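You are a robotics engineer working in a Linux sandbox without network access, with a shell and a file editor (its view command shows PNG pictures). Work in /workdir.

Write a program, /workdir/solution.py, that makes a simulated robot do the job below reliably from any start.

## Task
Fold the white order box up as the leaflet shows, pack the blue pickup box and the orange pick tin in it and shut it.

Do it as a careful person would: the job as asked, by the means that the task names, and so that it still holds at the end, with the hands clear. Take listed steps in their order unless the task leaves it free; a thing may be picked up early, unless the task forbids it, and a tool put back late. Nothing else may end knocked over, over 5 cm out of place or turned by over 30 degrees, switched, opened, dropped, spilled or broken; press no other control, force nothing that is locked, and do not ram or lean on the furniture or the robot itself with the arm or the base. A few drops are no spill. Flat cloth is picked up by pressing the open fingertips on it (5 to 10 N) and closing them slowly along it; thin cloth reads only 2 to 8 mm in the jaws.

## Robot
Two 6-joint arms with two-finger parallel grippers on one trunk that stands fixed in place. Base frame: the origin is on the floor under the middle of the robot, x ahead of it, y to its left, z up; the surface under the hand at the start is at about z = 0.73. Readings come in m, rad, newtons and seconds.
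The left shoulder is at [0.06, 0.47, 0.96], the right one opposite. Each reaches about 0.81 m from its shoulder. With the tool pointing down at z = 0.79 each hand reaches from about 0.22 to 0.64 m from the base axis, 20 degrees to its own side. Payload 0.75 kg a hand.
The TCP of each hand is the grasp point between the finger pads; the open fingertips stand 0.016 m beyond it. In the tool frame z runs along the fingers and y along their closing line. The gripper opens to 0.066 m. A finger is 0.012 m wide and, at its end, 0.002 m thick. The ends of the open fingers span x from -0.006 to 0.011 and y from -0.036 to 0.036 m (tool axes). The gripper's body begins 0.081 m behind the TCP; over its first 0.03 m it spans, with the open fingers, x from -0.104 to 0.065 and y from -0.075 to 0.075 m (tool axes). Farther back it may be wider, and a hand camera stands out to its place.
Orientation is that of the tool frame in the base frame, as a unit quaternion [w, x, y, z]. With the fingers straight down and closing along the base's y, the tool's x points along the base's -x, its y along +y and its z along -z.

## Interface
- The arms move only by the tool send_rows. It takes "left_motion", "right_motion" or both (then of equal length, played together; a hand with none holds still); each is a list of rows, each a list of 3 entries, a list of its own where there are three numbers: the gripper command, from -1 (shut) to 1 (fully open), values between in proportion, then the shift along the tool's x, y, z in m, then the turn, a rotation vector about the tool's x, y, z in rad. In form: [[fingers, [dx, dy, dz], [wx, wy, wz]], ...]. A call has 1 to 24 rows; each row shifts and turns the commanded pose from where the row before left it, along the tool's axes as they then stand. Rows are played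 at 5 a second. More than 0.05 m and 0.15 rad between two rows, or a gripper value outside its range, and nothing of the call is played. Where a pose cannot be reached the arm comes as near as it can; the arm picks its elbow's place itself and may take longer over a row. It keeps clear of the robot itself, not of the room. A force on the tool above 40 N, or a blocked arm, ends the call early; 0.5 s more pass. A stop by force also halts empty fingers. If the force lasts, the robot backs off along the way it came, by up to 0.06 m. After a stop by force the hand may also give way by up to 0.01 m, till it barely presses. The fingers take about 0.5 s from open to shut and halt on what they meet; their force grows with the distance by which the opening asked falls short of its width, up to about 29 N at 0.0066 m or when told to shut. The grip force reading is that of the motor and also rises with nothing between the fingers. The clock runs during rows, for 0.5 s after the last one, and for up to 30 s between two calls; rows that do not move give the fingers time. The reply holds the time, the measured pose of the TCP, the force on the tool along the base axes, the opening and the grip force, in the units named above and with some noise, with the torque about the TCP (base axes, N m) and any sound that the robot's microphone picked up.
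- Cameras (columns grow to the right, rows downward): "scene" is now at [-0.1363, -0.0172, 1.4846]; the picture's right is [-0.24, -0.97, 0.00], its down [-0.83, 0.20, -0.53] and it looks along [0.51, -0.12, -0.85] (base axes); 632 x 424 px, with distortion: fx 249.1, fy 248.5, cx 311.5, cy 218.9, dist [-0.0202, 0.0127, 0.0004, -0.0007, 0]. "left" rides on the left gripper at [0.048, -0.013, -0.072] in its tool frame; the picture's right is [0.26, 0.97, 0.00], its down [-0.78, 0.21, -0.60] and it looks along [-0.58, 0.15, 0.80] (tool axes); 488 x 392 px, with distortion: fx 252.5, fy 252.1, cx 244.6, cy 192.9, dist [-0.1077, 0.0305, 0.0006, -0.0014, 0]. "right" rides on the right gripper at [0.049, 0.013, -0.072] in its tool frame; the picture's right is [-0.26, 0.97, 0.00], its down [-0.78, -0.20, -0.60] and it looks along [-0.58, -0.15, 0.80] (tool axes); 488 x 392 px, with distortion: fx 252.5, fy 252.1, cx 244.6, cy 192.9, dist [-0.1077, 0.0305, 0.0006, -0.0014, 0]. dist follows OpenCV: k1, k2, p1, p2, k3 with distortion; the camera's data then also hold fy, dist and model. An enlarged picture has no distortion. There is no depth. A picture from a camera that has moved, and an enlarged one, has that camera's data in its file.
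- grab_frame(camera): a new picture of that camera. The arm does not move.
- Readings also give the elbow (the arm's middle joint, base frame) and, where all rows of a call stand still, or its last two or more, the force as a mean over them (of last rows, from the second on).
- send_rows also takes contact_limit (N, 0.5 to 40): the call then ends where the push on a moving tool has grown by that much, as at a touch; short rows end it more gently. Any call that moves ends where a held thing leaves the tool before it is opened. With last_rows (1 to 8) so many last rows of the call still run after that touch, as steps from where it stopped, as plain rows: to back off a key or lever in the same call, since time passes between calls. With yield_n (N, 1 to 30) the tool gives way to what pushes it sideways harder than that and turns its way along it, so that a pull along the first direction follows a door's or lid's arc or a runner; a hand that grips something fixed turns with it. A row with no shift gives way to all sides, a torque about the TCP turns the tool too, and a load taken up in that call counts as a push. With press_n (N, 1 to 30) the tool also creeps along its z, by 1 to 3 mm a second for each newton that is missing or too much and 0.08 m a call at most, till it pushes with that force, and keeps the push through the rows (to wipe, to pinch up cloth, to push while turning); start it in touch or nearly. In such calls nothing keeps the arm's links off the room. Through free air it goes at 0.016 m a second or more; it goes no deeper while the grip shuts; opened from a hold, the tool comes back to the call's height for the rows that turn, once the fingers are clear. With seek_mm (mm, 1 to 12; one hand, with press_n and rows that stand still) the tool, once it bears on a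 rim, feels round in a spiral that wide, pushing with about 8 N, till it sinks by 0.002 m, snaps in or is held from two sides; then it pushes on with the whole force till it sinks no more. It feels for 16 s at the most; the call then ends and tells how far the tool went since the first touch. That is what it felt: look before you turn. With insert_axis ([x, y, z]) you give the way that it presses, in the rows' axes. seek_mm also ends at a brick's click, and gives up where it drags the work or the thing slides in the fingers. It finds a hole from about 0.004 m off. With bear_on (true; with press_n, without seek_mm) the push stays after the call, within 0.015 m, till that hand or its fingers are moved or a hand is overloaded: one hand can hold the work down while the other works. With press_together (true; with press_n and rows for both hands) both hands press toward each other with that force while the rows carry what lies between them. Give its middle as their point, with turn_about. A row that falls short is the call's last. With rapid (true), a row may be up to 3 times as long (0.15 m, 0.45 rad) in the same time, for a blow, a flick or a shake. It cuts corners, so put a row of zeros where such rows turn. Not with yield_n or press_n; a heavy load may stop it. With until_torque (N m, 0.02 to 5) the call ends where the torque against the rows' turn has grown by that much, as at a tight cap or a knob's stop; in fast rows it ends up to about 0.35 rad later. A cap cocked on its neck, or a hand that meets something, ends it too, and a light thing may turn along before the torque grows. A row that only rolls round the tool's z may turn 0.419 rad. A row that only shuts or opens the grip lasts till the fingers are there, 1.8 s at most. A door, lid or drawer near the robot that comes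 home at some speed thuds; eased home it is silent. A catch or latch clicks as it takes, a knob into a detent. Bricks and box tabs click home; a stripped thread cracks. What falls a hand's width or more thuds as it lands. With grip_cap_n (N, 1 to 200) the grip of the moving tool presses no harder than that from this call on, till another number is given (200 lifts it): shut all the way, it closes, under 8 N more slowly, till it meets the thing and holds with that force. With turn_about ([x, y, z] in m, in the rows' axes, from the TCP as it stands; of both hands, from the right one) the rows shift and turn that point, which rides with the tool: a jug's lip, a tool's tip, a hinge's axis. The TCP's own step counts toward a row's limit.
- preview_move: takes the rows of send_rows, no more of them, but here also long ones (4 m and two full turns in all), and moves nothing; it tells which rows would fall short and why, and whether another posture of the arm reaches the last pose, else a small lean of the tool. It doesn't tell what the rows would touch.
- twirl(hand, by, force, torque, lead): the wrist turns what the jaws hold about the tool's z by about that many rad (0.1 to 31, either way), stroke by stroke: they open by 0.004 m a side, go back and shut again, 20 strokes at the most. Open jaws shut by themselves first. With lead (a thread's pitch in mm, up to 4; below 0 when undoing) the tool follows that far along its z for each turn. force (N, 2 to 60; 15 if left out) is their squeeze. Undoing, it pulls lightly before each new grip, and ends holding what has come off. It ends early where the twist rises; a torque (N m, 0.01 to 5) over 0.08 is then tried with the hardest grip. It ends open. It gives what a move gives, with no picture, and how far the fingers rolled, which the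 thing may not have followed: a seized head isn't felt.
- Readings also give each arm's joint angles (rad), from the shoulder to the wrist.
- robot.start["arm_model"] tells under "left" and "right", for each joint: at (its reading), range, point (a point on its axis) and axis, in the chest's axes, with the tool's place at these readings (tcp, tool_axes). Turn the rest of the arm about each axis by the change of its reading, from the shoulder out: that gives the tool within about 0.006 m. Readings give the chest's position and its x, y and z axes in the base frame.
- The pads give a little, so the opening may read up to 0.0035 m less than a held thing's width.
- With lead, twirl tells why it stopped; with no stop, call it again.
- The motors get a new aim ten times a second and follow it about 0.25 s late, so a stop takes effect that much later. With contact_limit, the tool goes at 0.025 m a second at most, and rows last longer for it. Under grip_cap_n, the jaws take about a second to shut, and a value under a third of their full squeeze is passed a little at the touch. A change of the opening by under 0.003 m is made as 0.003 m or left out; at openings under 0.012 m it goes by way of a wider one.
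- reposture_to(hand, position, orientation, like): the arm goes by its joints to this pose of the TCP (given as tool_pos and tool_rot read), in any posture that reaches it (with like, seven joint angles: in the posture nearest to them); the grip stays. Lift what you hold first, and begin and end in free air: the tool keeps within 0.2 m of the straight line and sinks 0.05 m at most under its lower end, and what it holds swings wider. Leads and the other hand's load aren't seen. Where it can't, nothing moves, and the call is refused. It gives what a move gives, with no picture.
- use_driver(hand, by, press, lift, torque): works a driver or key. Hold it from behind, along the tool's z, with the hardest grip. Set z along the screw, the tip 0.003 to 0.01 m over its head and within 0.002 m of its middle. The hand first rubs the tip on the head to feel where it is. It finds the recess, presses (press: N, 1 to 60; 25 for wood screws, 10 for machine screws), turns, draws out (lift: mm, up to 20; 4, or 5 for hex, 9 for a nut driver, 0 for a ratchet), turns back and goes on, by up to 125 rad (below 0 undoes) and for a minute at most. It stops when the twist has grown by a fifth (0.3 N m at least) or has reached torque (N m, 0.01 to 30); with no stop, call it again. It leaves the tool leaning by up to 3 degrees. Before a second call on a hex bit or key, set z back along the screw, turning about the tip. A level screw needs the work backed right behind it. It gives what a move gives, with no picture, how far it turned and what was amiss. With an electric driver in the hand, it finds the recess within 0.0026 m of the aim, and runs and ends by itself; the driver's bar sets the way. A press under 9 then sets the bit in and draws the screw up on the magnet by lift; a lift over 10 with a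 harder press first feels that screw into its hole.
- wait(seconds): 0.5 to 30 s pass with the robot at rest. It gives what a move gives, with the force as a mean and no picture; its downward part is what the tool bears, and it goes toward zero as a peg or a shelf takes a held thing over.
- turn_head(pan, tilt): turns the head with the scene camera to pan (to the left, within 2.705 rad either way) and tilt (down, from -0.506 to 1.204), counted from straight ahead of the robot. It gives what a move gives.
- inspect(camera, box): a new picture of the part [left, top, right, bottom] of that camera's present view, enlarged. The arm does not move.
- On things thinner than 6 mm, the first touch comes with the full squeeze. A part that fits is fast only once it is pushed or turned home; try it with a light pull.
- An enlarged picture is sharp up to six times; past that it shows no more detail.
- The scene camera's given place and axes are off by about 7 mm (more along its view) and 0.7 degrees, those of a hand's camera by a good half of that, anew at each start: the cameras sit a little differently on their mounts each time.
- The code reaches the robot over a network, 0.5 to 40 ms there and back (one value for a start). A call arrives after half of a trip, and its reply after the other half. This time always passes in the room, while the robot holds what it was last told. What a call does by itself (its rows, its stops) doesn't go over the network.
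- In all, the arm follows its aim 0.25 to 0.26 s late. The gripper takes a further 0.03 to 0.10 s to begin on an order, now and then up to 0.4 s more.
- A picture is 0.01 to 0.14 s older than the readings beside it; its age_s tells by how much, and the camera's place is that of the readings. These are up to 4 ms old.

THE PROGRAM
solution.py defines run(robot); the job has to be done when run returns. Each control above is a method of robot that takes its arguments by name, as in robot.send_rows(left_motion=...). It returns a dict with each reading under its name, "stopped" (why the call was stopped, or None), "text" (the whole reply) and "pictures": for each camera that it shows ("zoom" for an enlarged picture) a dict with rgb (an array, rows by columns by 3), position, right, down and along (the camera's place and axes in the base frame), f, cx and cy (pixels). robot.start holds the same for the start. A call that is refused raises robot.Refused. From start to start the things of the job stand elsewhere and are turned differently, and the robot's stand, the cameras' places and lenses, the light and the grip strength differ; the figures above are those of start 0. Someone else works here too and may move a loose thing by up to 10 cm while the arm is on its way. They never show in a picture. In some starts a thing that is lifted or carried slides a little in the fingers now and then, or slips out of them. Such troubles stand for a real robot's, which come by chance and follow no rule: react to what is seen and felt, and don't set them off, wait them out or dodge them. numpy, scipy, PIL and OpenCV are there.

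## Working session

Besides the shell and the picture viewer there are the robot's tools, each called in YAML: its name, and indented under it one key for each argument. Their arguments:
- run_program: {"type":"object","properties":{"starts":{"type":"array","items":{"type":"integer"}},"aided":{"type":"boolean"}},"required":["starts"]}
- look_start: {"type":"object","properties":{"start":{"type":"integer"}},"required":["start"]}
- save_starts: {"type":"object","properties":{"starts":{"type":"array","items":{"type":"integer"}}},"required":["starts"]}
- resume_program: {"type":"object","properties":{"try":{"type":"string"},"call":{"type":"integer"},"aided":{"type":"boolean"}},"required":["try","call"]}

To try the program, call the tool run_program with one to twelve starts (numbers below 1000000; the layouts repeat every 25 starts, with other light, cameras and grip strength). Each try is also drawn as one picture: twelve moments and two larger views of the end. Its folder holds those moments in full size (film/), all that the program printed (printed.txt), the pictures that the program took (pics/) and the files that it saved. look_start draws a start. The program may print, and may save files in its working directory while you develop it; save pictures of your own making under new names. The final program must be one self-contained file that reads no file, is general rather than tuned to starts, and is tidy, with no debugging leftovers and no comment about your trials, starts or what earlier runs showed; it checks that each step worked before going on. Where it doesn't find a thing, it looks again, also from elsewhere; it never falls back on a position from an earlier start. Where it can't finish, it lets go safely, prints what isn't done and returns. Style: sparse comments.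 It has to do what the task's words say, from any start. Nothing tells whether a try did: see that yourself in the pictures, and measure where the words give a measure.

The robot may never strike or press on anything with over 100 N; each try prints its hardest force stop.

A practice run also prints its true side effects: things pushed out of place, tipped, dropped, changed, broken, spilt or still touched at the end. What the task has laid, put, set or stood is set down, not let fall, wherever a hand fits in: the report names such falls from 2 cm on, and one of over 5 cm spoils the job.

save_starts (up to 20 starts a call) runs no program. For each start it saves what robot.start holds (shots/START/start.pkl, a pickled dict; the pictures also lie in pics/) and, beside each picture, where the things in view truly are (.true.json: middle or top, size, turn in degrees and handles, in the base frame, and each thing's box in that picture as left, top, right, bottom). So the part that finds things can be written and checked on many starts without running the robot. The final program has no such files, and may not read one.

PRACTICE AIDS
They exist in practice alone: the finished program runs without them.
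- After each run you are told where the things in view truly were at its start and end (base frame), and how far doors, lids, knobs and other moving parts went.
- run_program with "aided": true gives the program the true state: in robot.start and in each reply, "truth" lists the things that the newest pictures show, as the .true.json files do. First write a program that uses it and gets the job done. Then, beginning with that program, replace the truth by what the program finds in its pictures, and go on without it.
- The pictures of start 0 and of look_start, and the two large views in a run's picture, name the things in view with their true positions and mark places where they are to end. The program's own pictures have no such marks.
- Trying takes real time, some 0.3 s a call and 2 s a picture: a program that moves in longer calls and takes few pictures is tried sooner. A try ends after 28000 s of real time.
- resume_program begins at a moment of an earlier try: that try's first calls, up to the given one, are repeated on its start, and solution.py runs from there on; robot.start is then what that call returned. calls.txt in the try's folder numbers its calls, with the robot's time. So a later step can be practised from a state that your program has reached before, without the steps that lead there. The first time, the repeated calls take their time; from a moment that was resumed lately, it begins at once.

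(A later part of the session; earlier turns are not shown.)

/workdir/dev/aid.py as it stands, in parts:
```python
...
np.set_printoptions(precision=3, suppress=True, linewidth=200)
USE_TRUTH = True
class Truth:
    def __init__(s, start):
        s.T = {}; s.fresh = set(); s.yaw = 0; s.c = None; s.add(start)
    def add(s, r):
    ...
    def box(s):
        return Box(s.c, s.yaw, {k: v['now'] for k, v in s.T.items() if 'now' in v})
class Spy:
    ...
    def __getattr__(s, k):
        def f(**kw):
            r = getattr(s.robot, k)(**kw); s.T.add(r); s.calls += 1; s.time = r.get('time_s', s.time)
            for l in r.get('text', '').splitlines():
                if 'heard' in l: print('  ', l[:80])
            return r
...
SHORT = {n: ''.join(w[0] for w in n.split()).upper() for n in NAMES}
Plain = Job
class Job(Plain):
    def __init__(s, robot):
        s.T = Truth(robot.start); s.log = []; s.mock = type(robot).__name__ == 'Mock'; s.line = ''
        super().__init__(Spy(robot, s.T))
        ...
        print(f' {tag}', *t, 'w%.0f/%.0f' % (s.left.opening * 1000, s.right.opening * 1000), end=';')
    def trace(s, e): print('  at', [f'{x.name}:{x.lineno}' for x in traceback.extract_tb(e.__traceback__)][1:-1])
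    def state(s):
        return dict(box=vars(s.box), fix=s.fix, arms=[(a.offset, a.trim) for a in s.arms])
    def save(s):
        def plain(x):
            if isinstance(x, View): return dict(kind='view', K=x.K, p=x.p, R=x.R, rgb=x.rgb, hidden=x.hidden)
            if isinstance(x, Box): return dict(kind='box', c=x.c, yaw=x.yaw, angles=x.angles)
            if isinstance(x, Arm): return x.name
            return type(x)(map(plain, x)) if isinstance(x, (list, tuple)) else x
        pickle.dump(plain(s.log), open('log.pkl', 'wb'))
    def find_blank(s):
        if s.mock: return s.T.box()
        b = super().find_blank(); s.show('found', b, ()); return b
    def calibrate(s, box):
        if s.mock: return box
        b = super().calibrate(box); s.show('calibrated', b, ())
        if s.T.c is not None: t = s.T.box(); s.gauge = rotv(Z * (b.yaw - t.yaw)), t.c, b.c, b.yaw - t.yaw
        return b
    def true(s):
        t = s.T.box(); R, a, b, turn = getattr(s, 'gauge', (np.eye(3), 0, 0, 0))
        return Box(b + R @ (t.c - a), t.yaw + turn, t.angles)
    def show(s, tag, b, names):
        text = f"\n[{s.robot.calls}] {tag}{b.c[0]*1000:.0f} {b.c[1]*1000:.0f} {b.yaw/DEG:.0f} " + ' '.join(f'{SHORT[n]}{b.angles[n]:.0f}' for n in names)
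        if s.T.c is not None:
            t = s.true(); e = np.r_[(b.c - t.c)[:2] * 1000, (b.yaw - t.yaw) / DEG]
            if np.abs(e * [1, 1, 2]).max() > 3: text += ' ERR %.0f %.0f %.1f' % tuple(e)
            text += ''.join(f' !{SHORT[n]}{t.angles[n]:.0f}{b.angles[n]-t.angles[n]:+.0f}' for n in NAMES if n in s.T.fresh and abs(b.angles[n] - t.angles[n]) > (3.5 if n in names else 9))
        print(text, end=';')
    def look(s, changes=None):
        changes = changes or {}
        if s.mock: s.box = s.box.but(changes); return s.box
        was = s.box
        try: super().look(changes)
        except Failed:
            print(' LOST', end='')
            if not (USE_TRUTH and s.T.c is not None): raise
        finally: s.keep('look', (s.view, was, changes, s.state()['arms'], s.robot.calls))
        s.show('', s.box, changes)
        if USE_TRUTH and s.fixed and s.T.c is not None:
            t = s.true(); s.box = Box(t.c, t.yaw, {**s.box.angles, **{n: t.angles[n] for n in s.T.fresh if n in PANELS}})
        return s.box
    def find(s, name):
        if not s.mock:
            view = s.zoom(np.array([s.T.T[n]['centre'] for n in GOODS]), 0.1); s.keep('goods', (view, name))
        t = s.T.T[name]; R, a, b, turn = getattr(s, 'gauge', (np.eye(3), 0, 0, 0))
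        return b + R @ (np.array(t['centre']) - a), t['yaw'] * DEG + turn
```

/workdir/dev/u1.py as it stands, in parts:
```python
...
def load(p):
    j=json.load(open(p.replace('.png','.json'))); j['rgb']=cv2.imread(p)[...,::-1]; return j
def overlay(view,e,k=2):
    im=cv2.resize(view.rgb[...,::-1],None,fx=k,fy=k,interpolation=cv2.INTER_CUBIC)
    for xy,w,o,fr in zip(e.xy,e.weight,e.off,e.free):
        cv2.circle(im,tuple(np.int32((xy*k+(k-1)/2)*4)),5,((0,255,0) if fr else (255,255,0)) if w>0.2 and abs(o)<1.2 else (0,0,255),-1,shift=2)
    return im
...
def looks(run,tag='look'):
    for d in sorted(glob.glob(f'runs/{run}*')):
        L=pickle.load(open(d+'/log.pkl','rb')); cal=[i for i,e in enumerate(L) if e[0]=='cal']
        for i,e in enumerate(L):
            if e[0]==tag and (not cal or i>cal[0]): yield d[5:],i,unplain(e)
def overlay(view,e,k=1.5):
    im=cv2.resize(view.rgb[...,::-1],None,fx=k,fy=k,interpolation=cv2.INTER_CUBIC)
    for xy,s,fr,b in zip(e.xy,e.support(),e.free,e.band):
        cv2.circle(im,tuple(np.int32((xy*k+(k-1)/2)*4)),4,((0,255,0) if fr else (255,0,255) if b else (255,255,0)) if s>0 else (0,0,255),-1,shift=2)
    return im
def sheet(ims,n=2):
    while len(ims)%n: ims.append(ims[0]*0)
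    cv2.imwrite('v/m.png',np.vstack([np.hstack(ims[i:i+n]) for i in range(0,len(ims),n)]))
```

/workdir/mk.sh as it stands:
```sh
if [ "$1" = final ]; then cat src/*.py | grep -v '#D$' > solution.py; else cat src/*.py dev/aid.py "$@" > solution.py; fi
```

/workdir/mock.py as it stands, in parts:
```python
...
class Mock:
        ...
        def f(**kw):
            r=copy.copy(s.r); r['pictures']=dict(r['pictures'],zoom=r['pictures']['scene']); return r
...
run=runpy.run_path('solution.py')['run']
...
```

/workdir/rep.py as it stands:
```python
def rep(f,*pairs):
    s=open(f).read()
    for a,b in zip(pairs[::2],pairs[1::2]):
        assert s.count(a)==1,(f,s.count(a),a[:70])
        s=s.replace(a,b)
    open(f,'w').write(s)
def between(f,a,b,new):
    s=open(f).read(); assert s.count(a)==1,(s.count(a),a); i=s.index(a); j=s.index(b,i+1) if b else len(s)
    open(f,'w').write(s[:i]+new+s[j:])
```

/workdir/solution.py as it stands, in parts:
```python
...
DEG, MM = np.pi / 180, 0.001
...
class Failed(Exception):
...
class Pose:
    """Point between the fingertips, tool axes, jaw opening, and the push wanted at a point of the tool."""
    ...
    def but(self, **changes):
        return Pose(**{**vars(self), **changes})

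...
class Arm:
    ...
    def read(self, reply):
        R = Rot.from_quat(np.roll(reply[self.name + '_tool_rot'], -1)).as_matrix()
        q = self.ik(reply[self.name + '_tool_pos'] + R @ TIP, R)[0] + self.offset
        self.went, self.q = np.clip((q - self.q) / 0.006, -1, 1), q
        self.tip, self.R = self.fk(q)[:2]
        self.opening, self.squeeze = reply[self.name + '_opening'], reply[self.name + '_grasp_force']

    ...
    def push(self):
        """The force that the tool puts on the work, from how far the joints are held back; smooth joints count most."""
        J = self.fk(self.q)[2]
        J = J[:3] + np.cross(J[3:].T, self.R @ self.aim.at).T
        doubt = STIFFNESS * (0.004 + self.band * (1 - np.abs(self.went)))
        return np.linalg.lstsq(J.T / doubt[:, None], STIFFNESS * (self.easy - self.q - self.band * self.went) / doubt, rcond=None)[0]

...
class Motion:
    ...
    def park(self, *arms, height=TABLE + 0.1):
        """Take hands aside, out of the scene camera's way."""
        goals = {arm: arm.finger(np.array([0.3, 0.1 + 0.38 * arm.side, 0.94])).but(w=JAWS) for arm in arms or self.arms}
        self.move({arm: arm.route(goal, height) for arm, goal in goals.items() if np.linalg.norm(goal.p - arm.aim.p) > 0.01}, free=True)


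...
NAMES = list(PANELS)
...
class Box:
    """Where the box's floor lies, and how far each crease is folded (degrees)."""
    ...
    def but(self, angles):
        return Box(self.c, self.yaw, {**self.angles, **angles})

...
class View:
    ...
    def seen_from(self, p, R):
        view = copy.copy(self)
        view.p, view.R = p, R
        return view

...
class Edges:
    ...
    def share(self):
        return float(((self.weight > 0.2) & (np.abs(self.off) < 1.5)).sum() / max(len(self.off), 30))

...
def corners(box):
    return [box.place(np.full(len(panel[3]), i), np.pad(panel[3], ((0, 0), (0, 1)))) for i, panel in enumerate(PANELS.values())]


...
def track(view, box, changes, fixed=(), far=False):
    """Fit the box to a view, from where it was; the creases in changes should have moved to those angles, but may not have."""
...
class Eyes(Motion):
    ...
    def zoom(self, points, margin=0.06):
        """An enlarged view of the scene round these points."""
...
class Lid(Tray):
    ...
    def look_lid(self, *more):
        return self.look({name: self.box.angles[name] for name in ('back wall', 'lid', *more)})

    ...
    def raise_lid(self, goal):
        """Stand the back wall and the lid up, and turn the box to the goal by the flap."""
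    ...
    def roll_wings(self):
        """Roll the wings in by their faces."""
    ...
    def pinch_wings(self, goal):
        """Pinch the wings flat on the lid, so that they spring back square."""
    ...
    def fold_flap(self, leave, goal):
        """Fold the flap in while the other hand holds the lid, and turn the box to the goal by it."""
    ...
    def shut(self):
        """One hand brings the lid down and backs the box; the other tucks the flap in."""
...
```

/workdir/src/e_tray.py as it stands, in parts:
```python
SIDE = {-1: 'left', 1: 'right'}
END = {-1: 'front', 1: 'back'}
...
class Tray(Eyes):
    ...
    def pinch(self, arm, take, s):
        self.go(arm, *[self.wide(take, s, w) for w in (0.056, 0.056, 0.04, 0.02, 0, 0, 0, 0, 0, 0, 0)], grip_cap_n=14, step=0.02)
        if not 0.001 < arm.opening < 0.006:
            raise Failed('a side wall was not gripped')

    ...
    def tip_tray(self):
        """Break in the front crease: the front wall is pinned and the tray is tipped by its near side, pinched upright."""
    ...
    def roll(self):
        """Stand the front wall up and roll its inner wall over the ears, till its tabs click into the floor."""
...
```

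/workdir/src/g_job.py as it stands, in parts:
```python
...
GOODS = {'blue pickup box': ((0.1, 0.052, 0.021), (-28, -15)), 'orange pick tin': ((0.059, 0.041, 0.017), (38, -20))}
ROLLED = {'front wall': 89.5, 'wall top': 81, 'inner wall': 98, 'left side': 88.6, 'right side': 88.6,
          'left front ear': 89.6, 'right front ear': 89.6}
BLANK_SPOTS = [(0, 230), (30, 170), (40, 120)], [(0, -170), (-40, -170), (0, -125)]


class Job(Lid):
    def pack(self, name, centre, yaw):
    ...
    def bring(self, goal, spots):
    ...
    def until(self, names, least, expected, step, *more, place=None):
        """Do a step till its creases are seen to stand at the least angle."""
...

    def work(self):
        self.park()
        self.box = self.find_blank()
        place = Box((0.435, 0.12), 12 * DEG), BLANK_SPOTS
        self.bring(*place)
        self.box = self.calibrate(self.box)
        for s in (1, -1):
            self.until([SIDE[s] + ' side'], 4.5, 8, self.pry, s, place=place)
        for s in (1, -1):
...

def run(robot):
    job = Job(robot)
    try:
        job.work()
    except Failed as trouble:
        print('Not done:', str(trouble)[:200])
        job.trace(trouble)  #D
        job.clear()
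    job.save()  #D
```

View /workdir/runs/074_start10/film/11_313s.png

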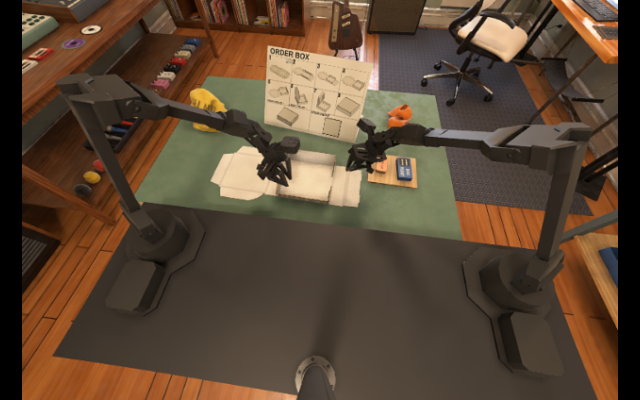

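```bash
cd /workdir && python - <<'E'
from rep import *
between('src/g_job.py','    def work(self):','def run(robot)','''    def survey(self):
        self.park()
        self.box = self.find_blank()
        self.bring(*FOR_SIDES)
        self.box = self.calibrate(self.box)
        self.park()
        self.look()

    def make_sides(self):
        for s in (1, -1):
            self.until([SIDE[s] + ' side'], 4.5, 8, self.pry, s, place=FOR_SIDES)
        for s in (1, -1):
            self.until([SIDE[s] + ' side'], 66, 70, self.sweep, s, place=FOR_SIDES)

    def make_ears(self):
        for e in (1, -1):
            self.until([f'{SIDE[s]} {END[e]} ear' for s in (1, -1)], 78, 88, self.ears, e, (1, -1), place=FOR_TRAY)
        self.bring(*FOR_TRAY)

    def make_front(self):
        self.tip_tray()
        self.roll()
        self.park()
        if not self.clicks:
            self.look(ROLLED)
            raise Failed('the tabs of the front wall did not click in')
        self.box, self.fixed = self.box.but(ROLLED), tuple(ROLLED)
        self.look({'left back ear': 88, 'right back ear': 88})

    def make_lid(self):
        face = Box((0.33, 0.01), -90 * DEG)
        self.raise_lid(face)
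        self.roll_wings()
        self.fold_flap(self.pinch_wings(face), Box((0.365, 0.045), -5 * DEG))
        self.park()
        self.look_lid('left lid wing', 'right lid wing', 'lid flap')

    def fill(self):
        for name in GOODS:
            self.pack(name, *self.find(name))
            self.park()
            self.look()

    def close(self):
        self.shut()
        self.park()
        self.look({'back wall': 88, 'lid': 93, 'lid flap': 86})

    def work(self):
        for stage in (self.survey, self.make_sides, self.make_ears, self.make_front, self.make_lid, self.fill, self.close):
            if self.begin(stage): continue  #D
            stage()


''')
rep('src/g_job.py','''BLANK_SPOTS = [(0, 230), (30, 170), (40, 120)], [(0, -170), (-40, -170), (0, -125)]
''','''# Where both hands reach their work, and the spots (mm) by which the left and the right hand slide the box there.
FOR_SIDES = Box((0.435, 0.12), 12 * DEG), ([(0, 230), (30, 170), (40, 120)], [(0, -170), (-40, -170), (0, -125)])
FOR_TRAY = Box((0.392, 0.11), -3 * DEG), ([(0, 200)], [(0, -175)])
''')
rep('src/e_tray.py',"raise Failed('a side wall was not gripped')","raise Failed(f'a side wall was not gripped (jaws at {arm.opening:.4f})')")
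rep('dev/aid.py','''r = getattr(s.robot, k)(**kw); s.T.add(r); s.calls += 1; s.time = r.get('time_s', s.time)
''','''r = getattr(s.robot, k)(**kw); s.T.add(r); s.calls += 1; s.time = r.get('time_s', s.time)
''','''    def trace(s, e): print('  at', [f'{x.name}:{x.lineno}' for x in traceback.extract_tb(e.__traceback__)][1:-1])
''','''    def trace(s, e):
        print('  at', s.robot.calls, [f'{x.name}:{x.lineno}' for x in traceback.extract_tb(e.__traceback__)][1:])
        if not s.mock:
            for c in ('left', 'right'): s.robot.grab_frame(camera=c)
            if hasattr(s, 'box'): s.zoom(np.vstack(corners(s.box)))
    def take(s, reply):
        r = super().take(reply); f = [x for x in traceback.extract_stack() if x.name not in ('take', 'play', 'move', 'go', 'against', 'travel', 'both')][-1]
        s.moves.append((s.robot.calls, f'{f.name}:{f.lineno}', reply.get('stopped'), [(a.tip, a.R, a.opening, a.squeeze, a.aim.p, a.aim.R, a.aim.w, a.push()) for a in s.arms], dict(vars(s.box)) if hasattr(s, 'box') else None))
        return r
    def begin(s, stage):
        global RESUME
        if RESUME:
            if stage.__name__ != RESUME['stage']: return True
            s.restore(RESUME); RESUME = None
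        s.states[stage.__name__] = s.state(stage.__name__)
        if stage.__name__ == STOP: raise Failed('stop')
    def restore(s, st):
        s.box = Box(*st['box']); s.fix, s.fixed, s.calibrated, s.gauge = st['fix'], st['fixed'], True, st['gauge']; s.robot.calls = st['calls']; s.T.T = st['T']; s.T.c, s.T.yaw = st['Tc']
        for a, v, (gp, gR, tp, tR, hid) in zip(s.arms, st['arms'], st['cameras']):
            vars(a).update({k: Pose(**x) if isinstance(x, dict) else x for k, x in v.items()})
            c = s.cameras[a]; c.given = c.given.seen_from(gp, gR); c.true = c.given.seen_from(tp, tR); c.true.hidden = hid
        vars(s).update(st.get('more', {}))
''','''    def state(s):
        return dict(box=vars(s.box), fix=s.fix, arms=[(a.offset, a.trim) for a in s.arms])
''','''    def state(s, stage):
        if not s.calibrated: return None
        return copy.deepcopy(dict(stage=stage, calls=s.robot.calls, box=(s.box.c, s.box.yaw, s.box.angles), fix=s.fix, fixed=s.fixed, gauge=getattr(s, 'gauge', (np.eye(3), 0, 0, 0)), T=s.T.T, Tc=(s.T.c, s.T.yaw),
            arms=[{k: vars(x) if isinstance(x, Pose) else x for k, x in vars(a).items()} for a in s.arms],
            cameras=[(c.given.p, c.given.R, c.true.p, c.true.R, c.true.hidden) for c in s.cameras.values()]))
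''',"        pickle.dump(plain(s.log), open('log.pkl', 'wb'))\n","        pickle.dump(plain(s.log), open('log.pkl', 'wb')); pickle.dump((s.states, s.moves), open('state.pkl', 'wb'))\n",
"s.log = []; s.mock","s.log = []; s.states = {}; s.moves = []; s.mock",
"USE_TRUTH = True\n","USE_TRUTH = True\nRESUME = STOP = None\n",
"(s.view, was, changes, s.state()['arms'], s.robot.calls)","(s.views, was, changes, s.fixed if s.calibrated else NAMES, s.robot.calls)",
"        s.show('', s.box, changes)\n","        s.show('', s.box, changes)\n        if min(s.shares) < 0.6: print(s.shares, end='')\n",
"        if s.mock: return box\n","        if s.mock: s.calibrated = True; return box\n")
E
cat > res.py <<'E'
"""python res.py RUN_startS stage [stop] : build solution.py that resumes there; prints the call number"""
import sys,pickle,base64,zlib,os
st=pickle.load(open(f'runs/{sys.argv[1]}/state.pkl','rb'))[0][sys.argv[2]]
open('v/extra.py','w').write(f"import base64, zlib\nRESUME = pickle.loads(zlib.decompress(base64.b64decode({base64.b64encode(zlib.compress(pickle.dumps(st)))!r})))\nSTOP = {(sys.argv[3:] or [None])[0]!r}\n")
os.system('sh mk.sh v/extra.py'); print('call',st['calls'])
E
cat > mv.py <<'E'
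"""python mv.py RUN_startS first last [l|r]: tips in the box frame per call"""
import sys,pickle,numpy as np,cv2
np.set_printoptions(precision=0,suppress=True,linewidth=200)
for n,w,stop,arms,b in pickle.load(open(f'runs/{sys.argv[1]}/state.pkl','rb'))[1]:
    if int(sys.argv[2])<=n<=int(sys.argv[3]):
        t=''
        for h,(tip,R,o,sq,ap,aR,aw,F) in zip('lr',arms):
            if h in (sys.argv[4:] or ['lr'])[0]: t+=f" | {h} {b['B'].T@(tip-b['c'])*1000} d{b['B'].T@(tip-ap)*1000} r{b['B'].T@cv2.Rodrigues(R@aR.T)[0].ravel()*57.3} w{o*1000:.1f}/{aw*1000:.0f} g{sq:.0f} F{b['B'].T@F}"
        print(n,w,(stop or '')[:30],t.replace('.  ',' ').replace('. ',' ').replace('.]',']'))
E
cat > v/tr.py <<'E'
exec(open('dev/u1.py').read())
ims=[]; show=sys.argv[2].split(',') if len(sys.argv)>2 else []; first={}; only=len(sys.argv)>3
for d,i,(_,(views,was,names,fixed,call),truth,fresh,T) in looks(sys.argv[1]):
    key=f'{d[9:]}:{call}'
    if only and key not in show: continue
    t0=time.time(); b,E=track(views,was,names,fixed); err=np.r_[(b.c-truth.c)[:2]*1000,(b.yaw-truth.yaw)/DEG]; f=first.setdefault(d,err*(not only))
    bad=' '.join(f'{SHORT[n]}{truth.angles[n]:.0f}{b.angles[n]-truth.angles[n]:+.0f}' for n in NAMES if n in fresh and abs(b.angles[n]-truth.angles[n])>(2.5 if n in names else 5))
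    if bad or np.abs(err-f).max()>2.2 or E[0].share()<0.7 or key in show: print(key,f'{time.time()-t0:.1f}s sh',[round(e.share(),1) for e in E],(err-f).round(1),bad,'|',' '.join(f'{SHORT[n]}{b.angles[n]:.0f}' for n in names))
    if key in show:
        row=[overlay(e.view,e,424/e.view.size[0]) for e in E]; row=np.hstack(row); ims.append(np.pad(row,((0,0),(0,1700-row.shape[1]),(0,0))))
if ims: sheet(ims,1)
E
sh mk.sh && python mock.py 10 | cut -c1-200 | grep -E "UNRE|TOO|Err|FAIL|line|Not done"; rm -f log.pkl state.pkl; python - <<'E'
import pickle,runpy,types,numpy as np
L=types.SimpleNamespace(**runpy.run_path('/workdir/solution.py'))
s=pickle.load(open('/workdir/shots/10/start.pkl','rb'))
class R:
    start=s; Refused=Exception
    def grab_frame(self,camera): return s
    def inspect(self,**k): return dict(pictures=dict(zoom=s['pictures']['scene']))
j=L.Plain(R()); j.keep=j.say=lambda *a:None
j.box=j.find_blank(); print(j.box.c,j.box.yaw)
j.calibrated=True
for a in j.arms: a.home=a.aim; a.aim.w=L.JAWS
j.look({'right side':8}); print(j.box.c,j.box.angles,j.shares)
j.travel=j.park=lambda *a:None
try: j.calibrate(j.box); print('ok')
except L.Failed as e: print(e)
E
```

```text
[0.453 0.119 0.73 ] 0.03348209269655119
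[0.453 0.117 0.73 ] {'floor': 0.0, 'front wall': 0.0, 'wall top': 0.0, 'inner wall': 0.0, 'back wall': 0.0, 'lid': 0.0, 'lid flap': 0.0, 'left side': 0.0, 'left front ear': 0.0, 'left back ear': 0.0, 'left lid wing': 0.0, 'right side': np.float64(78.5712616647646), 'right front ear': np.float64(28.620750342497423), 'right back ear': 0.0, 'right lid wing': 0.0} [0.9, 0.6, 0.2]
ok
```

run_program:
  starts: [10,26,29,14]
  aided: true

```text
start 10: the program ran to its end; ended at 318 s after 279 calls; force stops 0; side effects: none; picture: runs/075_start10/film.png
truly, at the start (base frame, m): white order box middle [0.447, 0.113, 0.731], turned 2.0 degrees; blue pickup box middle [0.499, -0.257, 0.749], turned -179.0 degrees; white order box inside top [0.447, 0.115, 0.733], turned 2.0 degrees; orange pick tin middle [0.501, -0.17, 0.747], turned 173.0 degrees; white order box left side middle [0.33, 0.109, 0.731], turned to 0.0 degrees (shut 90.0, open 0.0); white order box inner wall middle [0.453, -0.065, 0.731], turned to 0.0 degrees (shut 90.0, open 0.0); order board middle [0.5, -0.215, 0.734], turned 178.0 degrees; white order box wall top middle [0.452, -0.037, 0.731], turned to -0.0 degrees (shut 90.0, open 0.0); white order box left front ear middle [0.335, -0.013, 0.731], turned to -0.0 degrees (shut 90.0, open 0.0); white order box left back ear middle [0.326, 0.23, 0.731], turned to 0.0 degrees (shut 90.0, open 0.0); white order box front wall middle [0.451, -0.009, 0.731], turned to -0.0 degrees (shut 90.0, open 0.0); white order box back wall middle [0.443, 0.235, 0.731], turned to -0.0 degrees (shut 90.0, open 0.0); white order box right front ear middle [0.568, -0.005, 0.731], turned to -0.0 degrees (shut 90.0, open 0.0); white order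 box left lid wing middle [0.332, 0.351, 0.731], turned to 0.0 degrees (shut 90.0, open 0.0); white order box right side middle [0.564, 0.117, 0.731], turned to 0.0 degrees (shut 90.0, open 0.0); white order box lid middle [0.438, 0.351, 0.731], turned to 0.0 degrees (shut 90.0, open 0.0)
truly, at the end (base frame, m): white order box middle [0.409, 0.109, 0.732], turned -2.0 degrees; blue pickup box middle [0.499, -0.257, 0.749], turned -179.0 degrees; white order box inside top [0.409, 0.111, 0.733], turned -2.0 degrees; orange pick tin middle [0.501, -0.17, 0.747], turned 173.0 degrees; white order box left back ear middle [0.337, 0.205, 0.765], turned to 88.6 degrees (shut 90.0, open 0.0); white order box left side middle [0.308, 0.112, 0.755], turned to 68.7 degrees (shut 90.0, open 0.0); white order box wall top middle [0.405, -0.041, 0.732], turned to 0.3 degrees (shut 90.0, open 0.0); white order box inner wall middle [0.404, -0.069, 0.732], turned to 0.0 degrees (shut 90.0, open 0.0); white order box front wall middle [0.406, -0.012, 0.732], turned to -0.0 degrees (shut 90.0, open 0.0); white order box left front ear middle [0.333, 0.018, 0.765], turned to 88.9 degrees (shut 90.0, open 0.0); white order box right front ear middle [0.48, 0.013, 0.765], turned to 88.1 degrees (shut 90.0, open 0.0); white order box back wall middle [0.412, 0.231, 0.732], turned to -0.0 degrees (shut 90.0, open 0.0); white order box right back ear middle [0.486, 0.202, 0.765], turned to 87.1 degrees (shut 90.0, open 0.0); white order box right side middle [0.51, 0.107, 0.755], turned to 68.7 degrees (shut 90.0, open 0.0); order board middle [0.5, -0.215, 0.734], turned 178.0 degrees; white order box left lid wing middle [0.309, 0.354, 0.732], turned to 1.3 degrees (shut 90.0, open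 0.0)
truly, parts that move: white order box left side turns from 90 (shut) to 0 (open) degrees: 0 at the start, 0 to 134.4 on the way, 68.7 at the end; white order box inner wall turns from 90 (shut) to 0 (open) degrees: 0 at the start, 0 to 0.1 on the way, 0 at the end; white order box wall top turns from 90 (shut) to 0 (open) degrees: -0 at the start, -0.1 to 0.3 on the way, 0.3 at the end; white order box left front ear turns from 90 (shut) to 0 (open) degrees: -0 at the start, -0.5 to 165 on the way, 88.9 at the end; white order box left back ear turns from 90 (shut) to 0 (open) degrees: 0 at the start, -0.5 to 168.6 on the way, 88.6 at the end; white order box front wall turns from 90 (shut) to 0 (open) degrees: -0 at the start, -0 to 2.9 on the way, -0 at the end; white order box back wall turns from 90 (shut) to 0 (open) degrees: -0 at the start, -0.4 to 10.2 on the way, -0 at the end; white order box right front ear turns from 90 (shut) to 0 (open) degrees: -0 at the start, -1.7 to 168.7 on the way, 88.1 at the end

[3] found453 118 2  ERR 6 3 -0.2;
[12] 440 120 9  ERR 6 2 -0.1; cal 0.6 w66/66;
[66] calibrated431 118 9 ;
[71] 431 118 9 ; engaged 50 [49, 1] w0/50; pried RS33 w0/50;
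[93] 434 117 9 RS8; engaged 48 [47, 0] w51/0; pried LS32 w50/0;
[115] 433 119 10 LS8; engaged 46 [44, -1] w36/0; swept RS135 w35/0;
[149] 426 118 13 RS69;
[160] 432 120 13 ; engaged 48 [47, 0] w0/37; swept LS134 w0/36;
[192] 440 121 16 LS67;
[203] 404 109 4 ;
[214] 399 109 0 ; round RBE166 w15/0; round LBE169 w16/0;
[237] 399 109 0 RBE86 LBE88;
[240] 399 109 0 RBE86 LBE89; round RFE169 w0/16; round LFE164 w0/15;
[263] 400 108 0 RFE92 LFE91;
[266] 400 108 0 RFE90 LFE91;Not done: a side wall was not gripped (jaws at 0.0070)
  at 272 ['work:1234', 'make_front:1203', 'tip_tray:891', 'pinch:874']

start 26: the program crashed; ended at 571 s after 500 calls; force stops 0; side effects: none; picture: runs/075_start26/film.png
truly, at the start (base frame, m): white order box middle [0.33, 0.038, 0.731], turned 33.0 degrees; blue pickup box middle [0.468, -0.269, 0.749], turned 49.0 degrees; white order box inside top [0.329, 0.039, 0.733], turned 33.0 degrees; orange pick tin middle [0.53, -0.33, 0.747], turned 41.0 degrees; order board middle [0.498, -0.299, 0.734], turned 46.0 degrees; white order box left side middle [0.232, -0.025, 0.731], turned to 0.0 degrees (shut 90.0, open 0.0); white order box left front ear middle [0.298, -0.128, 0.731], turned to 0.0 degrees (shut 90.0, open 0.0); white order box inner wall middle [0.426, -0.112, 0.731], turned to -0.0 degrees (shut 90.0, open 0.0); white order box back wall middle [0.264, 0.14, 0.731], turned to -0.0 degrees (shut 90.0, open 0.0); white order box front wall middle [0.396, -0.064, 0.731], turned to -0.0 degrees (shut 90.0, open 0.0); white order box left back ear middle [0.166, 0.077, 0.731], turned to 0.0 degrees (shut 90.0, open 0.0); white order box wall top middle [0.411, -0.088, 0.731], turned to -0.0 degrees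 (shut 90.0, open 0.0); white order box right side middle [0.428, 0.101, 0.731], turned to -0.0 degrees (shut 90.0, open 0.0); white order box right back ear middle [0.362, 0.203, 0.731], turned to 0.0 degrees (shut 90.0, open 0.0); white order box right front ear middle [0.494, -0.002, 0.731], turned to -0.0 degrees (shut 90.0, open 0.0); white order box lid middle [0.201, 0.238, 0.731], turned to 0.0 degrees (shut 90.0, open 0.0)
truly, at the end (base frame, m): white order box middle [0.288, 0.03, 0.731], turned -97.0 degrees; blue pickup box middle [0.468, -0.269, 0.749], turned 49.0 degrees; white order box inside top [0.289, 0.03, 0.733], turned -97.0 degrees; orange pick tin middle [0.53, -0.33, 0.747], turned 41.0 degrees; white order box left lid wing middle [0.529, 0.094, 0.783], turned to 67.4 degrees (shut 90.0, open 0.0); order box leaflet middle [0.716, 0.125, 0.863], turned -83.0 degrees; white order box left back ear middle [0.389, 0.081, 0.757], turned to 88.3 degrees (shut 90.0, open 0.0); order board middle [0.498, -0.299, 0.734], turned 46.0 degrees; white order box lid middle [0.519, 0.0, 0.765], turned to 12.6 degrees (shut 90.0, open 0.0); white order box lid flap middle [0.626, -0.013, 0.797], turned to -8.9 degrees (shut 90.0, open 0.0); white order box left side middle [0.299, 0.121, 0.757], turned to 89.0 degrees (shut 90.0, open 0.0); white order box right side middle [0.276, -0.061, 0.757], turned to 89.0 degrees (shut 90.0, open 0.0); white order box back wall middle [0.408, 0.015, 0.734], turned to 5.5 degrees (shut 90.0, open 0.0); white order box right back ear middle [0.372, -0.045, 0.757], turned to 89.8 degrees (shut 90.0, open 0.0); white order box right lid wing middle [0.505, -0.094, 0.783], turned to 66.3 degrees (shut 90.0, open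 0.0); yellow band t-shirt middle [0.655, 0.564, 0.765], its own corners (two of the hem, then the upper outer ends) [[0.65, 0.483, 0.732], [0.632, 0.559, 0.731], [0.753, 0.58, 0.731], [0.582, 0.503, 0.733]], the middle of its top edge [0.708, 0.656, 0.732], 17% lying open
truly, parts that move: white order box left side turns from 90 (shut) to 0 (open) degrees: 0 at the start, 0 to 138.7 on the way, 89 at the end; white order box left front ear turns from 90 (shut) to 0 (open) degrees: 0 at the start, -7.8 to 161.4 on the way, 89.6 at the end; white order box inner wall turns from 90 (shut) to 0 (open) degrees: -0 at the start, -0 to 110.6 on the way, 96 at the end; white order box back wall turns from 90 (shut) to 0 (open) degrees: -0 at the start, -3.5 to 90.5 on the way, 5.5 at the end; white order box front wall turns from 90 (shut) to 0 (open) degrees: -0 at the start, -0 to 90.5 on the way, 89.5 at the end; white order box left back ear turns from 90 (shut) to 0 (open) degrees: 0 at the start, -7.8 to 167.8 on the way, 88.3 at the end; white order box wall top turns from 90 (shut) to 0 (open) degrees: -0 at the start, -0.1 to 98.1 on the way, 83.2 at the end; white order box right side turns from 90 (shut) to 0 (open) degrees: -0 at the start, -0 to 134.7 on the way, 89 at the end
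W54 L41 !BW66-13 !L26+15;[0.5]
[425] 336 11 -91 BW66 L27; taken BW66 L26 LLW-0 RLW0 w2/2; rolled BW60 L26 LLW71 RLW66 w2/2;
[455] 313 15 -92 BW43 L19 LLW81 RLW69 ERR 1 3 -0.1 !BW33+11 !LF-9+12 !LLW70+11; pinched BW2 L31 LLW68 RLW70 w0/0; LOST
[470] 330 10 -90 BW42 L56 LLW98 ERR 38 -20 6.2 !BW6+36 !L13+43 !LLW67+31 !RLW66+106;[0.4] folded BW6 L13 LF-9 w0/0;
[484] 291 32 -96 BW5 L11 RLW67 !LF-9+65; LOST
[490] 365 45 -5 BW38 L46 ERR 73 15 91.2 !BW6+32 !L13+33 !LF-9+67;[0.1]Not done: stopped in row 14 (left hand): the arm was blocked; the commanded pose is now the measured one
  at 496 ['work:1234', 'make_lid:1216', 'fold_flap:1083', 'go:265', 'move:255']
Traceback (most recent call last):
  File "solution.py", line 1240, in run
    job.work()
    ~~~~~~~~^^
  File "solution.py", line 1234, in work
    stage()
    ~~~~~^^
  File "solution.py", line 1216, in make_lid
    self.fold_flap(self.pinch_wings(face), Box((0.365, 0.045), -5 * DEG))
    ~~~~~~~~~~~~~~^^^^^^^^^^^^^^^^^^^^^^^^^^^^^^^^^^^^^^^^^^^^^^^^^^^^^^^
  File "solution.py", line 1083, in fold_flap
    self.go(left, out, out.but(p=out.p + goal.B @ [-0.13, 0, 0]), left.finger(np.array([0.3, 0.36, 0.95])))
    ~~~~~~~^^^^^^^^^^^^^^^^^^^^^^^^^^^^^^^^^^^^^^^^^^^^^^^^^^^^^^^^^^^^^^^^^^^^^^^^^^^^^^^^^^^^^^^^^^^^^^^^
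  File "solution.py", line 265, in go
    self.move({arm: way}, **options)
    ~~~~~~~~~^^^^^^^^^^^^^^^^^^^^^^^
  File "solution.py", line 255, in move
    raise Failed(stop)
<run_path>.Failed: stopped in row 14 (left hand): the arm was blocked; the commanded pose is now the measured one

During handling of the above exception, another exception occurred:

Traceback (most recent call last):
  File "solution.py", line 1244, in run
    job.clear()
    ~~~~~~~~~^^
  File "solution.py", line 1152, in clear
    self.move({arm: [pose] * 4 for arm, pose in here.items()}, grip_cap_n=200)
    ~~~~~~~~~^^^^^^^^^^^^^^^^^^^^^^^^^^^^^^^^^^^^^^^^^^^^^^^^^^^^^^^^^^^^^^^^^
  File "solution.py", line 248, in move
    stop = self.play(poses, options)
  File "solution.py", line 232, in play
    raise Failed(text)
<run_path>.Failed: left hand would fall short: row 1 (row 1: joint 2, 3, 5 at its end (1 is at the shoulder); short by 0.005 m and 0.017 rad; another posture of the arm reaches the last pose)

start 29: the program ran to its end; ended at 349 s after 318 calls; force stops 0; side effects: none; picture: runs/075_start29/film.png
truly, at the start (base frame, m): white order box middle [0.418, 0.097, 0.731], turned 10.0 degrees; blue pickup box middle [0.538, -0.286, 0.749], turned -108.0 degrees; white order box inside top [0.418, 0.098, 0.733], turned 10.0 degrees; orange pick tin middle [0.457, -0.255, 0.747], turned -116.0 degrees; order board middle [0.499, -0.271, 0.734], turned -111.0 degrees; white order box back wall middle [0.397, 0.217, 0.731], turned to -0.0 degrees (shut 90.0, open 0.0); white order box left side middle [0.303, 0.076, 0.731], turned to 0.0 degrees (shut 90.0, open 0.0); white order box left back ear middle [0.282, 0.196, 0.731], turned to 0.0 degrees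 (shut 90.0, open 0.0); white order box right side middle [0.533, 0.117, 0.731], turned to 0.0 degrees (shut 90.0, open 0.0); white order box front wall middle [0.439, -0.023, 0.731], turned to -0.0 degrees (shut 90.0, open 0.0); white order box right back ear middle [0.511, 0.236, 0.731], turned to 0.0 degrees (shut 90.0, open 0.0); white order box left front ear middle [0.324, -0.044, 0.731], turned to -0.0 degrees (shut 90.0, open 0.0); white order box wall top middle [0.444, -0.051, 0.731], turned to -0.0 degrees (shut 90.0, open 0.0); white order box lid middle [0.376, 0.331, 0.731], turned to 0.0 degrees (shut 90.0, open 0.0); white order box right front ear middle [0.554, -0.004, 0.731], turned to -0.0 degrees (shut 90.0, open 0.0); white order box inner wall middle [0.449, -0.079, 0.731], turned to 0.0 degrees (shut 90.0, open 0.0)
truly, at the end (base frame, m): white order box middle [0.401, 0.113, 0.732], turned -2.0 degrees; blue pickup box middle [0.538, -0.286, 0.749], turned -108.0 degrees; white order box inside top [0.401, 0.114, 0.733], turned -2.0 degrees; orange pick tin middle [0.457, -0.255, 0.747], turned -116.0 degrees; white order box left back ear middle [0.332, 0.209, 0.764], turned to 90.2 degrees (shut 90.0, open 0.0); white order box left side middle [0.302, 0.117, 0.756], turned to 72.7 degrees (shut 90.0, open 0.0); white order box wall top middle [0.394, -0.037, 0.732], turned to 0.2 degrees (shut 90.0, open 0.0); white order box front wall middle [0.396, -0.009, 0.732], turned to -0.0 degrees (shut 90.0, open 0.0); white order box inner wall middle [0.393, -0.065, 0.732], turned to 0.0 degrees (shut 90.0, open 0.0); white order box left front ear middle [0.326, 0.021, 0.764], turned to 87.1 degrees (shut 90.0, open 0.0); white order box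 right front ear middle [0.47, 0.015, 0.766], turned to 87.6 degrees (shut 90.0, open 0.0); white order box back wall middle [0.406, 0.234, 0.732], turned to -0.0 degrees (shut 90.0, open 0.0); white order box right back ear middle [0.479, 0.204, 0.765], turned to 87.0 degrees (shut 90.0, open 0.0); white order box right side middle [0.501, 0.109, 0.755], turned to 68.5 degrees (shut 90.0, open 0.0); white order box left lid wing middle [0.304, 0.359, 0.732], turned to 1.3 degrees (shut 90.0, open 0.0); white order box lid middle [0.41, 0.351, 0.731], turned to 0.0 degrees (shut 90.0, open 0.0)
truly, parts that move: white order box back wall turns from 90 (shut) to 0 (open) degrees: -0 at the start, -0 to 10.3 on the way, -0 at the end; white order box left side turns from 90 (shut) to 0 (open) degrees: 0 at the start, 0 to 137.2 on the way, 72.7 at the end; white order box left back ear turns from 90 (shut) to 0 (open) degrees: 0 at the start, -4.7 to 171.1 on the way, 90.2 at the end; white order box right side turns from 90 (shut) to 0 (open) degrees: 0 at the start, 0 to 135.9 on the way, 68.5 at the end; white order box front wall turns from 90 (shut) to 0 (open) degrees: -0 at the start, -0 to 2.1 on the way, -0 at the end; white order box right back ear turns from 90 (shut) to 0 (open) degrees: 0 at the start, -2.6 to 168.3 on the way, 87 at the end; white order box left front ear turns from 90 (shut) to 0 (open) degrees: -0 at the start, -4.7 to 166.3 on the way, 87.1 at the end; white order box wall top turns from 90 (shut) to 0 (open) degrees: -0 at the start, -0.1 to 0.2 on the way, 0.2 at the end

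[3] found421 81 10  ERR 3 -18 -0.5;
[12] 436 113 12  ERR 3 -18 -0.4; cal 0.6 w66/66;
[64] calibrated430 124 12  ERR -2 -7 -0.7;
[69] 430 124 12 ; engaged 50 [49, 0] w0/51; pried RS34 w0/51;
[91] 431 124 12 RS8; engaged 48 [49, 0] w52/0; pried LS29 w49/0;
[115] 432 124 12 LS6; engaged 46 [46, 1] w38/0; swept RS136 w36/0;
[149] 427 123 14 RS69; engaged 48 [48, 0] w0/38; swept LS119 w0/36;
[181] 439 128 19 LS55;
[192] 436 119 13 ; swept LS137 w0/36;
[220] 438 119 13 LS71;
[231] 409 108 3 ;
[242] 401 109 -1 ; round RBE168 w14/0; round LBE171 w16/0;
[265] 408 103 -2 RBE86 LBE90;
[268] 408 103 -2 RBE86 LBE90;
[279] 394 107 -3 ; round RFE168 w0/16; round LFE166 w0/16;
[302] 395 107 -3 RFE90 LFE89;
[305] 395 107 -3 RFE90 LFE89;Not done: a side wall was not gripped (jaws at 0.0143)
  at 311 ['work:1234', 'make_front:1203', 'tip_tray:891', 'pinch:874']

start 14: the program ran to its end; ended at 352 s after 320 calls; force stops 0; side effects: none; picture: runs/075_start14/film.png
truly, at the start (base frame, m): white order box middle [0.416, 0.069, 0.731], turned -7.0 degrees; blue pickup box middle [0.453, -0.248, 0.749], turned 21.0 degrees; white order box inside top [0.416, 0.071, 0.733], turned -7.0 degrees; orange pick tin middle [0.48, -0.33, 0.747], turned 13.0 degrees; order board middle [0.466, -0.288, 0.734], turned 18.0 degrees; white order box inner wall middle [0.396, -0.108, 0.731], turned to 0.0 degrees (shut 90.0, open 0.0); white order box wall top middle [0.399, -0.08, 0.731], turned to -0.0 degrees (shut 90.0, open 0.0); white order box front wall middle [0.402, -0.052, 0.731], turned to -0.0 degrees (shut 90.0, open 0.0); white order box right front ear middle [0.518, -0.066, 0.731], turned to -0.0 degrees (shut 90.0, open 0.0); white order box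 left side middle [0.3, 0.082, 0.731], turned to 0.0 degrees (shut 90.0, open 0.0); white order box left back ear middle [0.314, 0.203, 0.731], turned to 0.0 degrees (shut 90.0, open 0.0); white order box left front ear middle [0.286, -0.04, 0.731], turned to -0.0 degrees (shut 90.0, open 0.0); white order box back wall middle [0.43, 0.19, 0.731], turned to -0.0 degrees (shut 90.0, open 0.0); white order box right side middle [0.532, 0.056, 0.731], turned to 0.0 degrees (shut 90.0, open 0.0); white order box left lid wing middle [0.338, 0.321, 0.731], turned to 0.0 degrees (shut 90.0, open 0.0); white order box right back ear middle [0.546, 0.176, 0.731], turned to 0.0 degrees (shut 90.0, open 0.0)
truly, at the end (base frame, m): white order box middle [0.402, 0.102, 0.732], turned 0.0 degrees; blue pickup box middle [0.453, -0.248, 0.749], turned 21.0 degrees; white order box inside top [0.402, 0.104, 0.733], turned 0.0 degrees; orange pick tin middle [0.48, -0.33, 0.747], turned 13.0 degrees; white order box left back ear middle [0.331, 0.196, 0.763], turned to 87.9 degrees (shut 90.0, open 0.0); white order box left side middle [0.304, 0.102, 0.756], turned to 75.7 degrees (shut 90.0, open 0.0); white order box wall top middle [0.402, -0.048, 0.732], turned to 0.5 degrees (shut 90.0, open 0.0); white order box inner wall middle [0.403, -0.076, 0.732], turned to 0.0 degrees (shut 90.0, open 0.0); white order box front wall middle [0.402, -0.019, 0.731], turned to 0.0 degrees (shut 90.0, open 0.0); white order box right front ear middle [0.476, 0.008, 0.765], turned to 88.4 degrees (shut 90.0, open 0.0); white order box left front ear middle [0.333, 0.009, 0.763], turned to 89.4 degrees (shut 90.0, open 0.0); white order box back wall middle [0.402, 0.224, 0.731], turned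 to -0.0 degrees (shut 90.0, open 0.0); white order box right back ear middle [0.476, 0.197, 0.765], turned to 87.5 degrees (shut 90.0, open 0.0); white order box right side middle [0.503, 0.103, 0.755], turned to 68.6 degrees (shut 90.0, open 0.0); white order box left lid wing middle [0.295, 0.344, 0.732], turned to 1.3 degrees (shut 90.0, open 0.0); white order box lid middle [0.402, 0.341, 0.731], turned to 0.0 degrees (shut 90.0, open 0.0)
truly, parts that move: white order box inner wall turns from 90 (shut) to 0 (open) degrees: 0 at the start, 0 to 0.1 on the way, 0 at the end; white order box wall top turns from 90 (shut) to 0 (open) degrees: -0 at the start, -0.1 to 0.5 on the way, 0.5 at the end; white order box front wall turns from 90 (shut) to 0 (open) degrees: -0 at the start, -0 to 2.7 on the way, 0 at the end; white order box right front ear turns from 90 (shut) to 0 (open) degrees: -0 at the start, -1.8 to 169.2 on the way, 88.4 at the end; white order box left side turns from 90 (shut) to 0 (open) degrees: 0 at the start, 0 to 138.5 on the way, 75.7 at the end; white order box left back ear turns from 90 (shut) to 0 (open) degrees: 0 at the start, -7.2 to 167 on the way, 87.9 at the end; white order box left front ear turns from 90 (shut) to 0 (open) degrees: -0 at the start, -7.2 to 167.4 on the way, 89.4 at the end; white order box back wall turns from 90 (shut) to 0 (open) degrees: -0 at the start, -0.1 to 10 on the way, -0 at the end

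[3] found429 63 -6  ERR 12 -8 0.2;
[12] 437 114 9  ERR 12 -8 0.2; cal 0.4 w66/66;
[66] calibrated424 125 10  ERR -1 3 0.4;
[71] 424 125 10 ;
[82] 432 122 11 ; engaged 50 [49, 1] w0/51; pried RS32 w0/51;
[104] 433 122 11 RS7; engaged 48 [47, 1] w50/0; pried LS33 w50/0;
[128] 434 123 11 LS7; engaged 47 [47, 1] w36/0; swept RS135 w35/0;
[162] 429 123 13 RS69; engaged 48 [48, 1] w0/37; swept LS134 w0/36;
[194] 436 125 17 LS66;
[205] 436 120 14 ; swept LS138 w0/36;
[233] 437 119 14 LS74;
[244] 407 108 3 ;
[255] 401 107 0 ; round RBE166 w16/0; round LBE167 w16/0;
[278] 401 108 0 RBE86 LBE87;
[281] 401 108 0 RBE86 LBE87; round RFE169 w0/16; round LFE167 w0/13;
[304] 401 108 0 RFE94 LFE92;
[307] 401 108 0 RFE92 LFE92;Not done: a side wall was not gripped (jaws at 0.0122)
  at 313 ['work:1234', 'make_front:1203', 'tip_tray:891', 'pinch:874']
```

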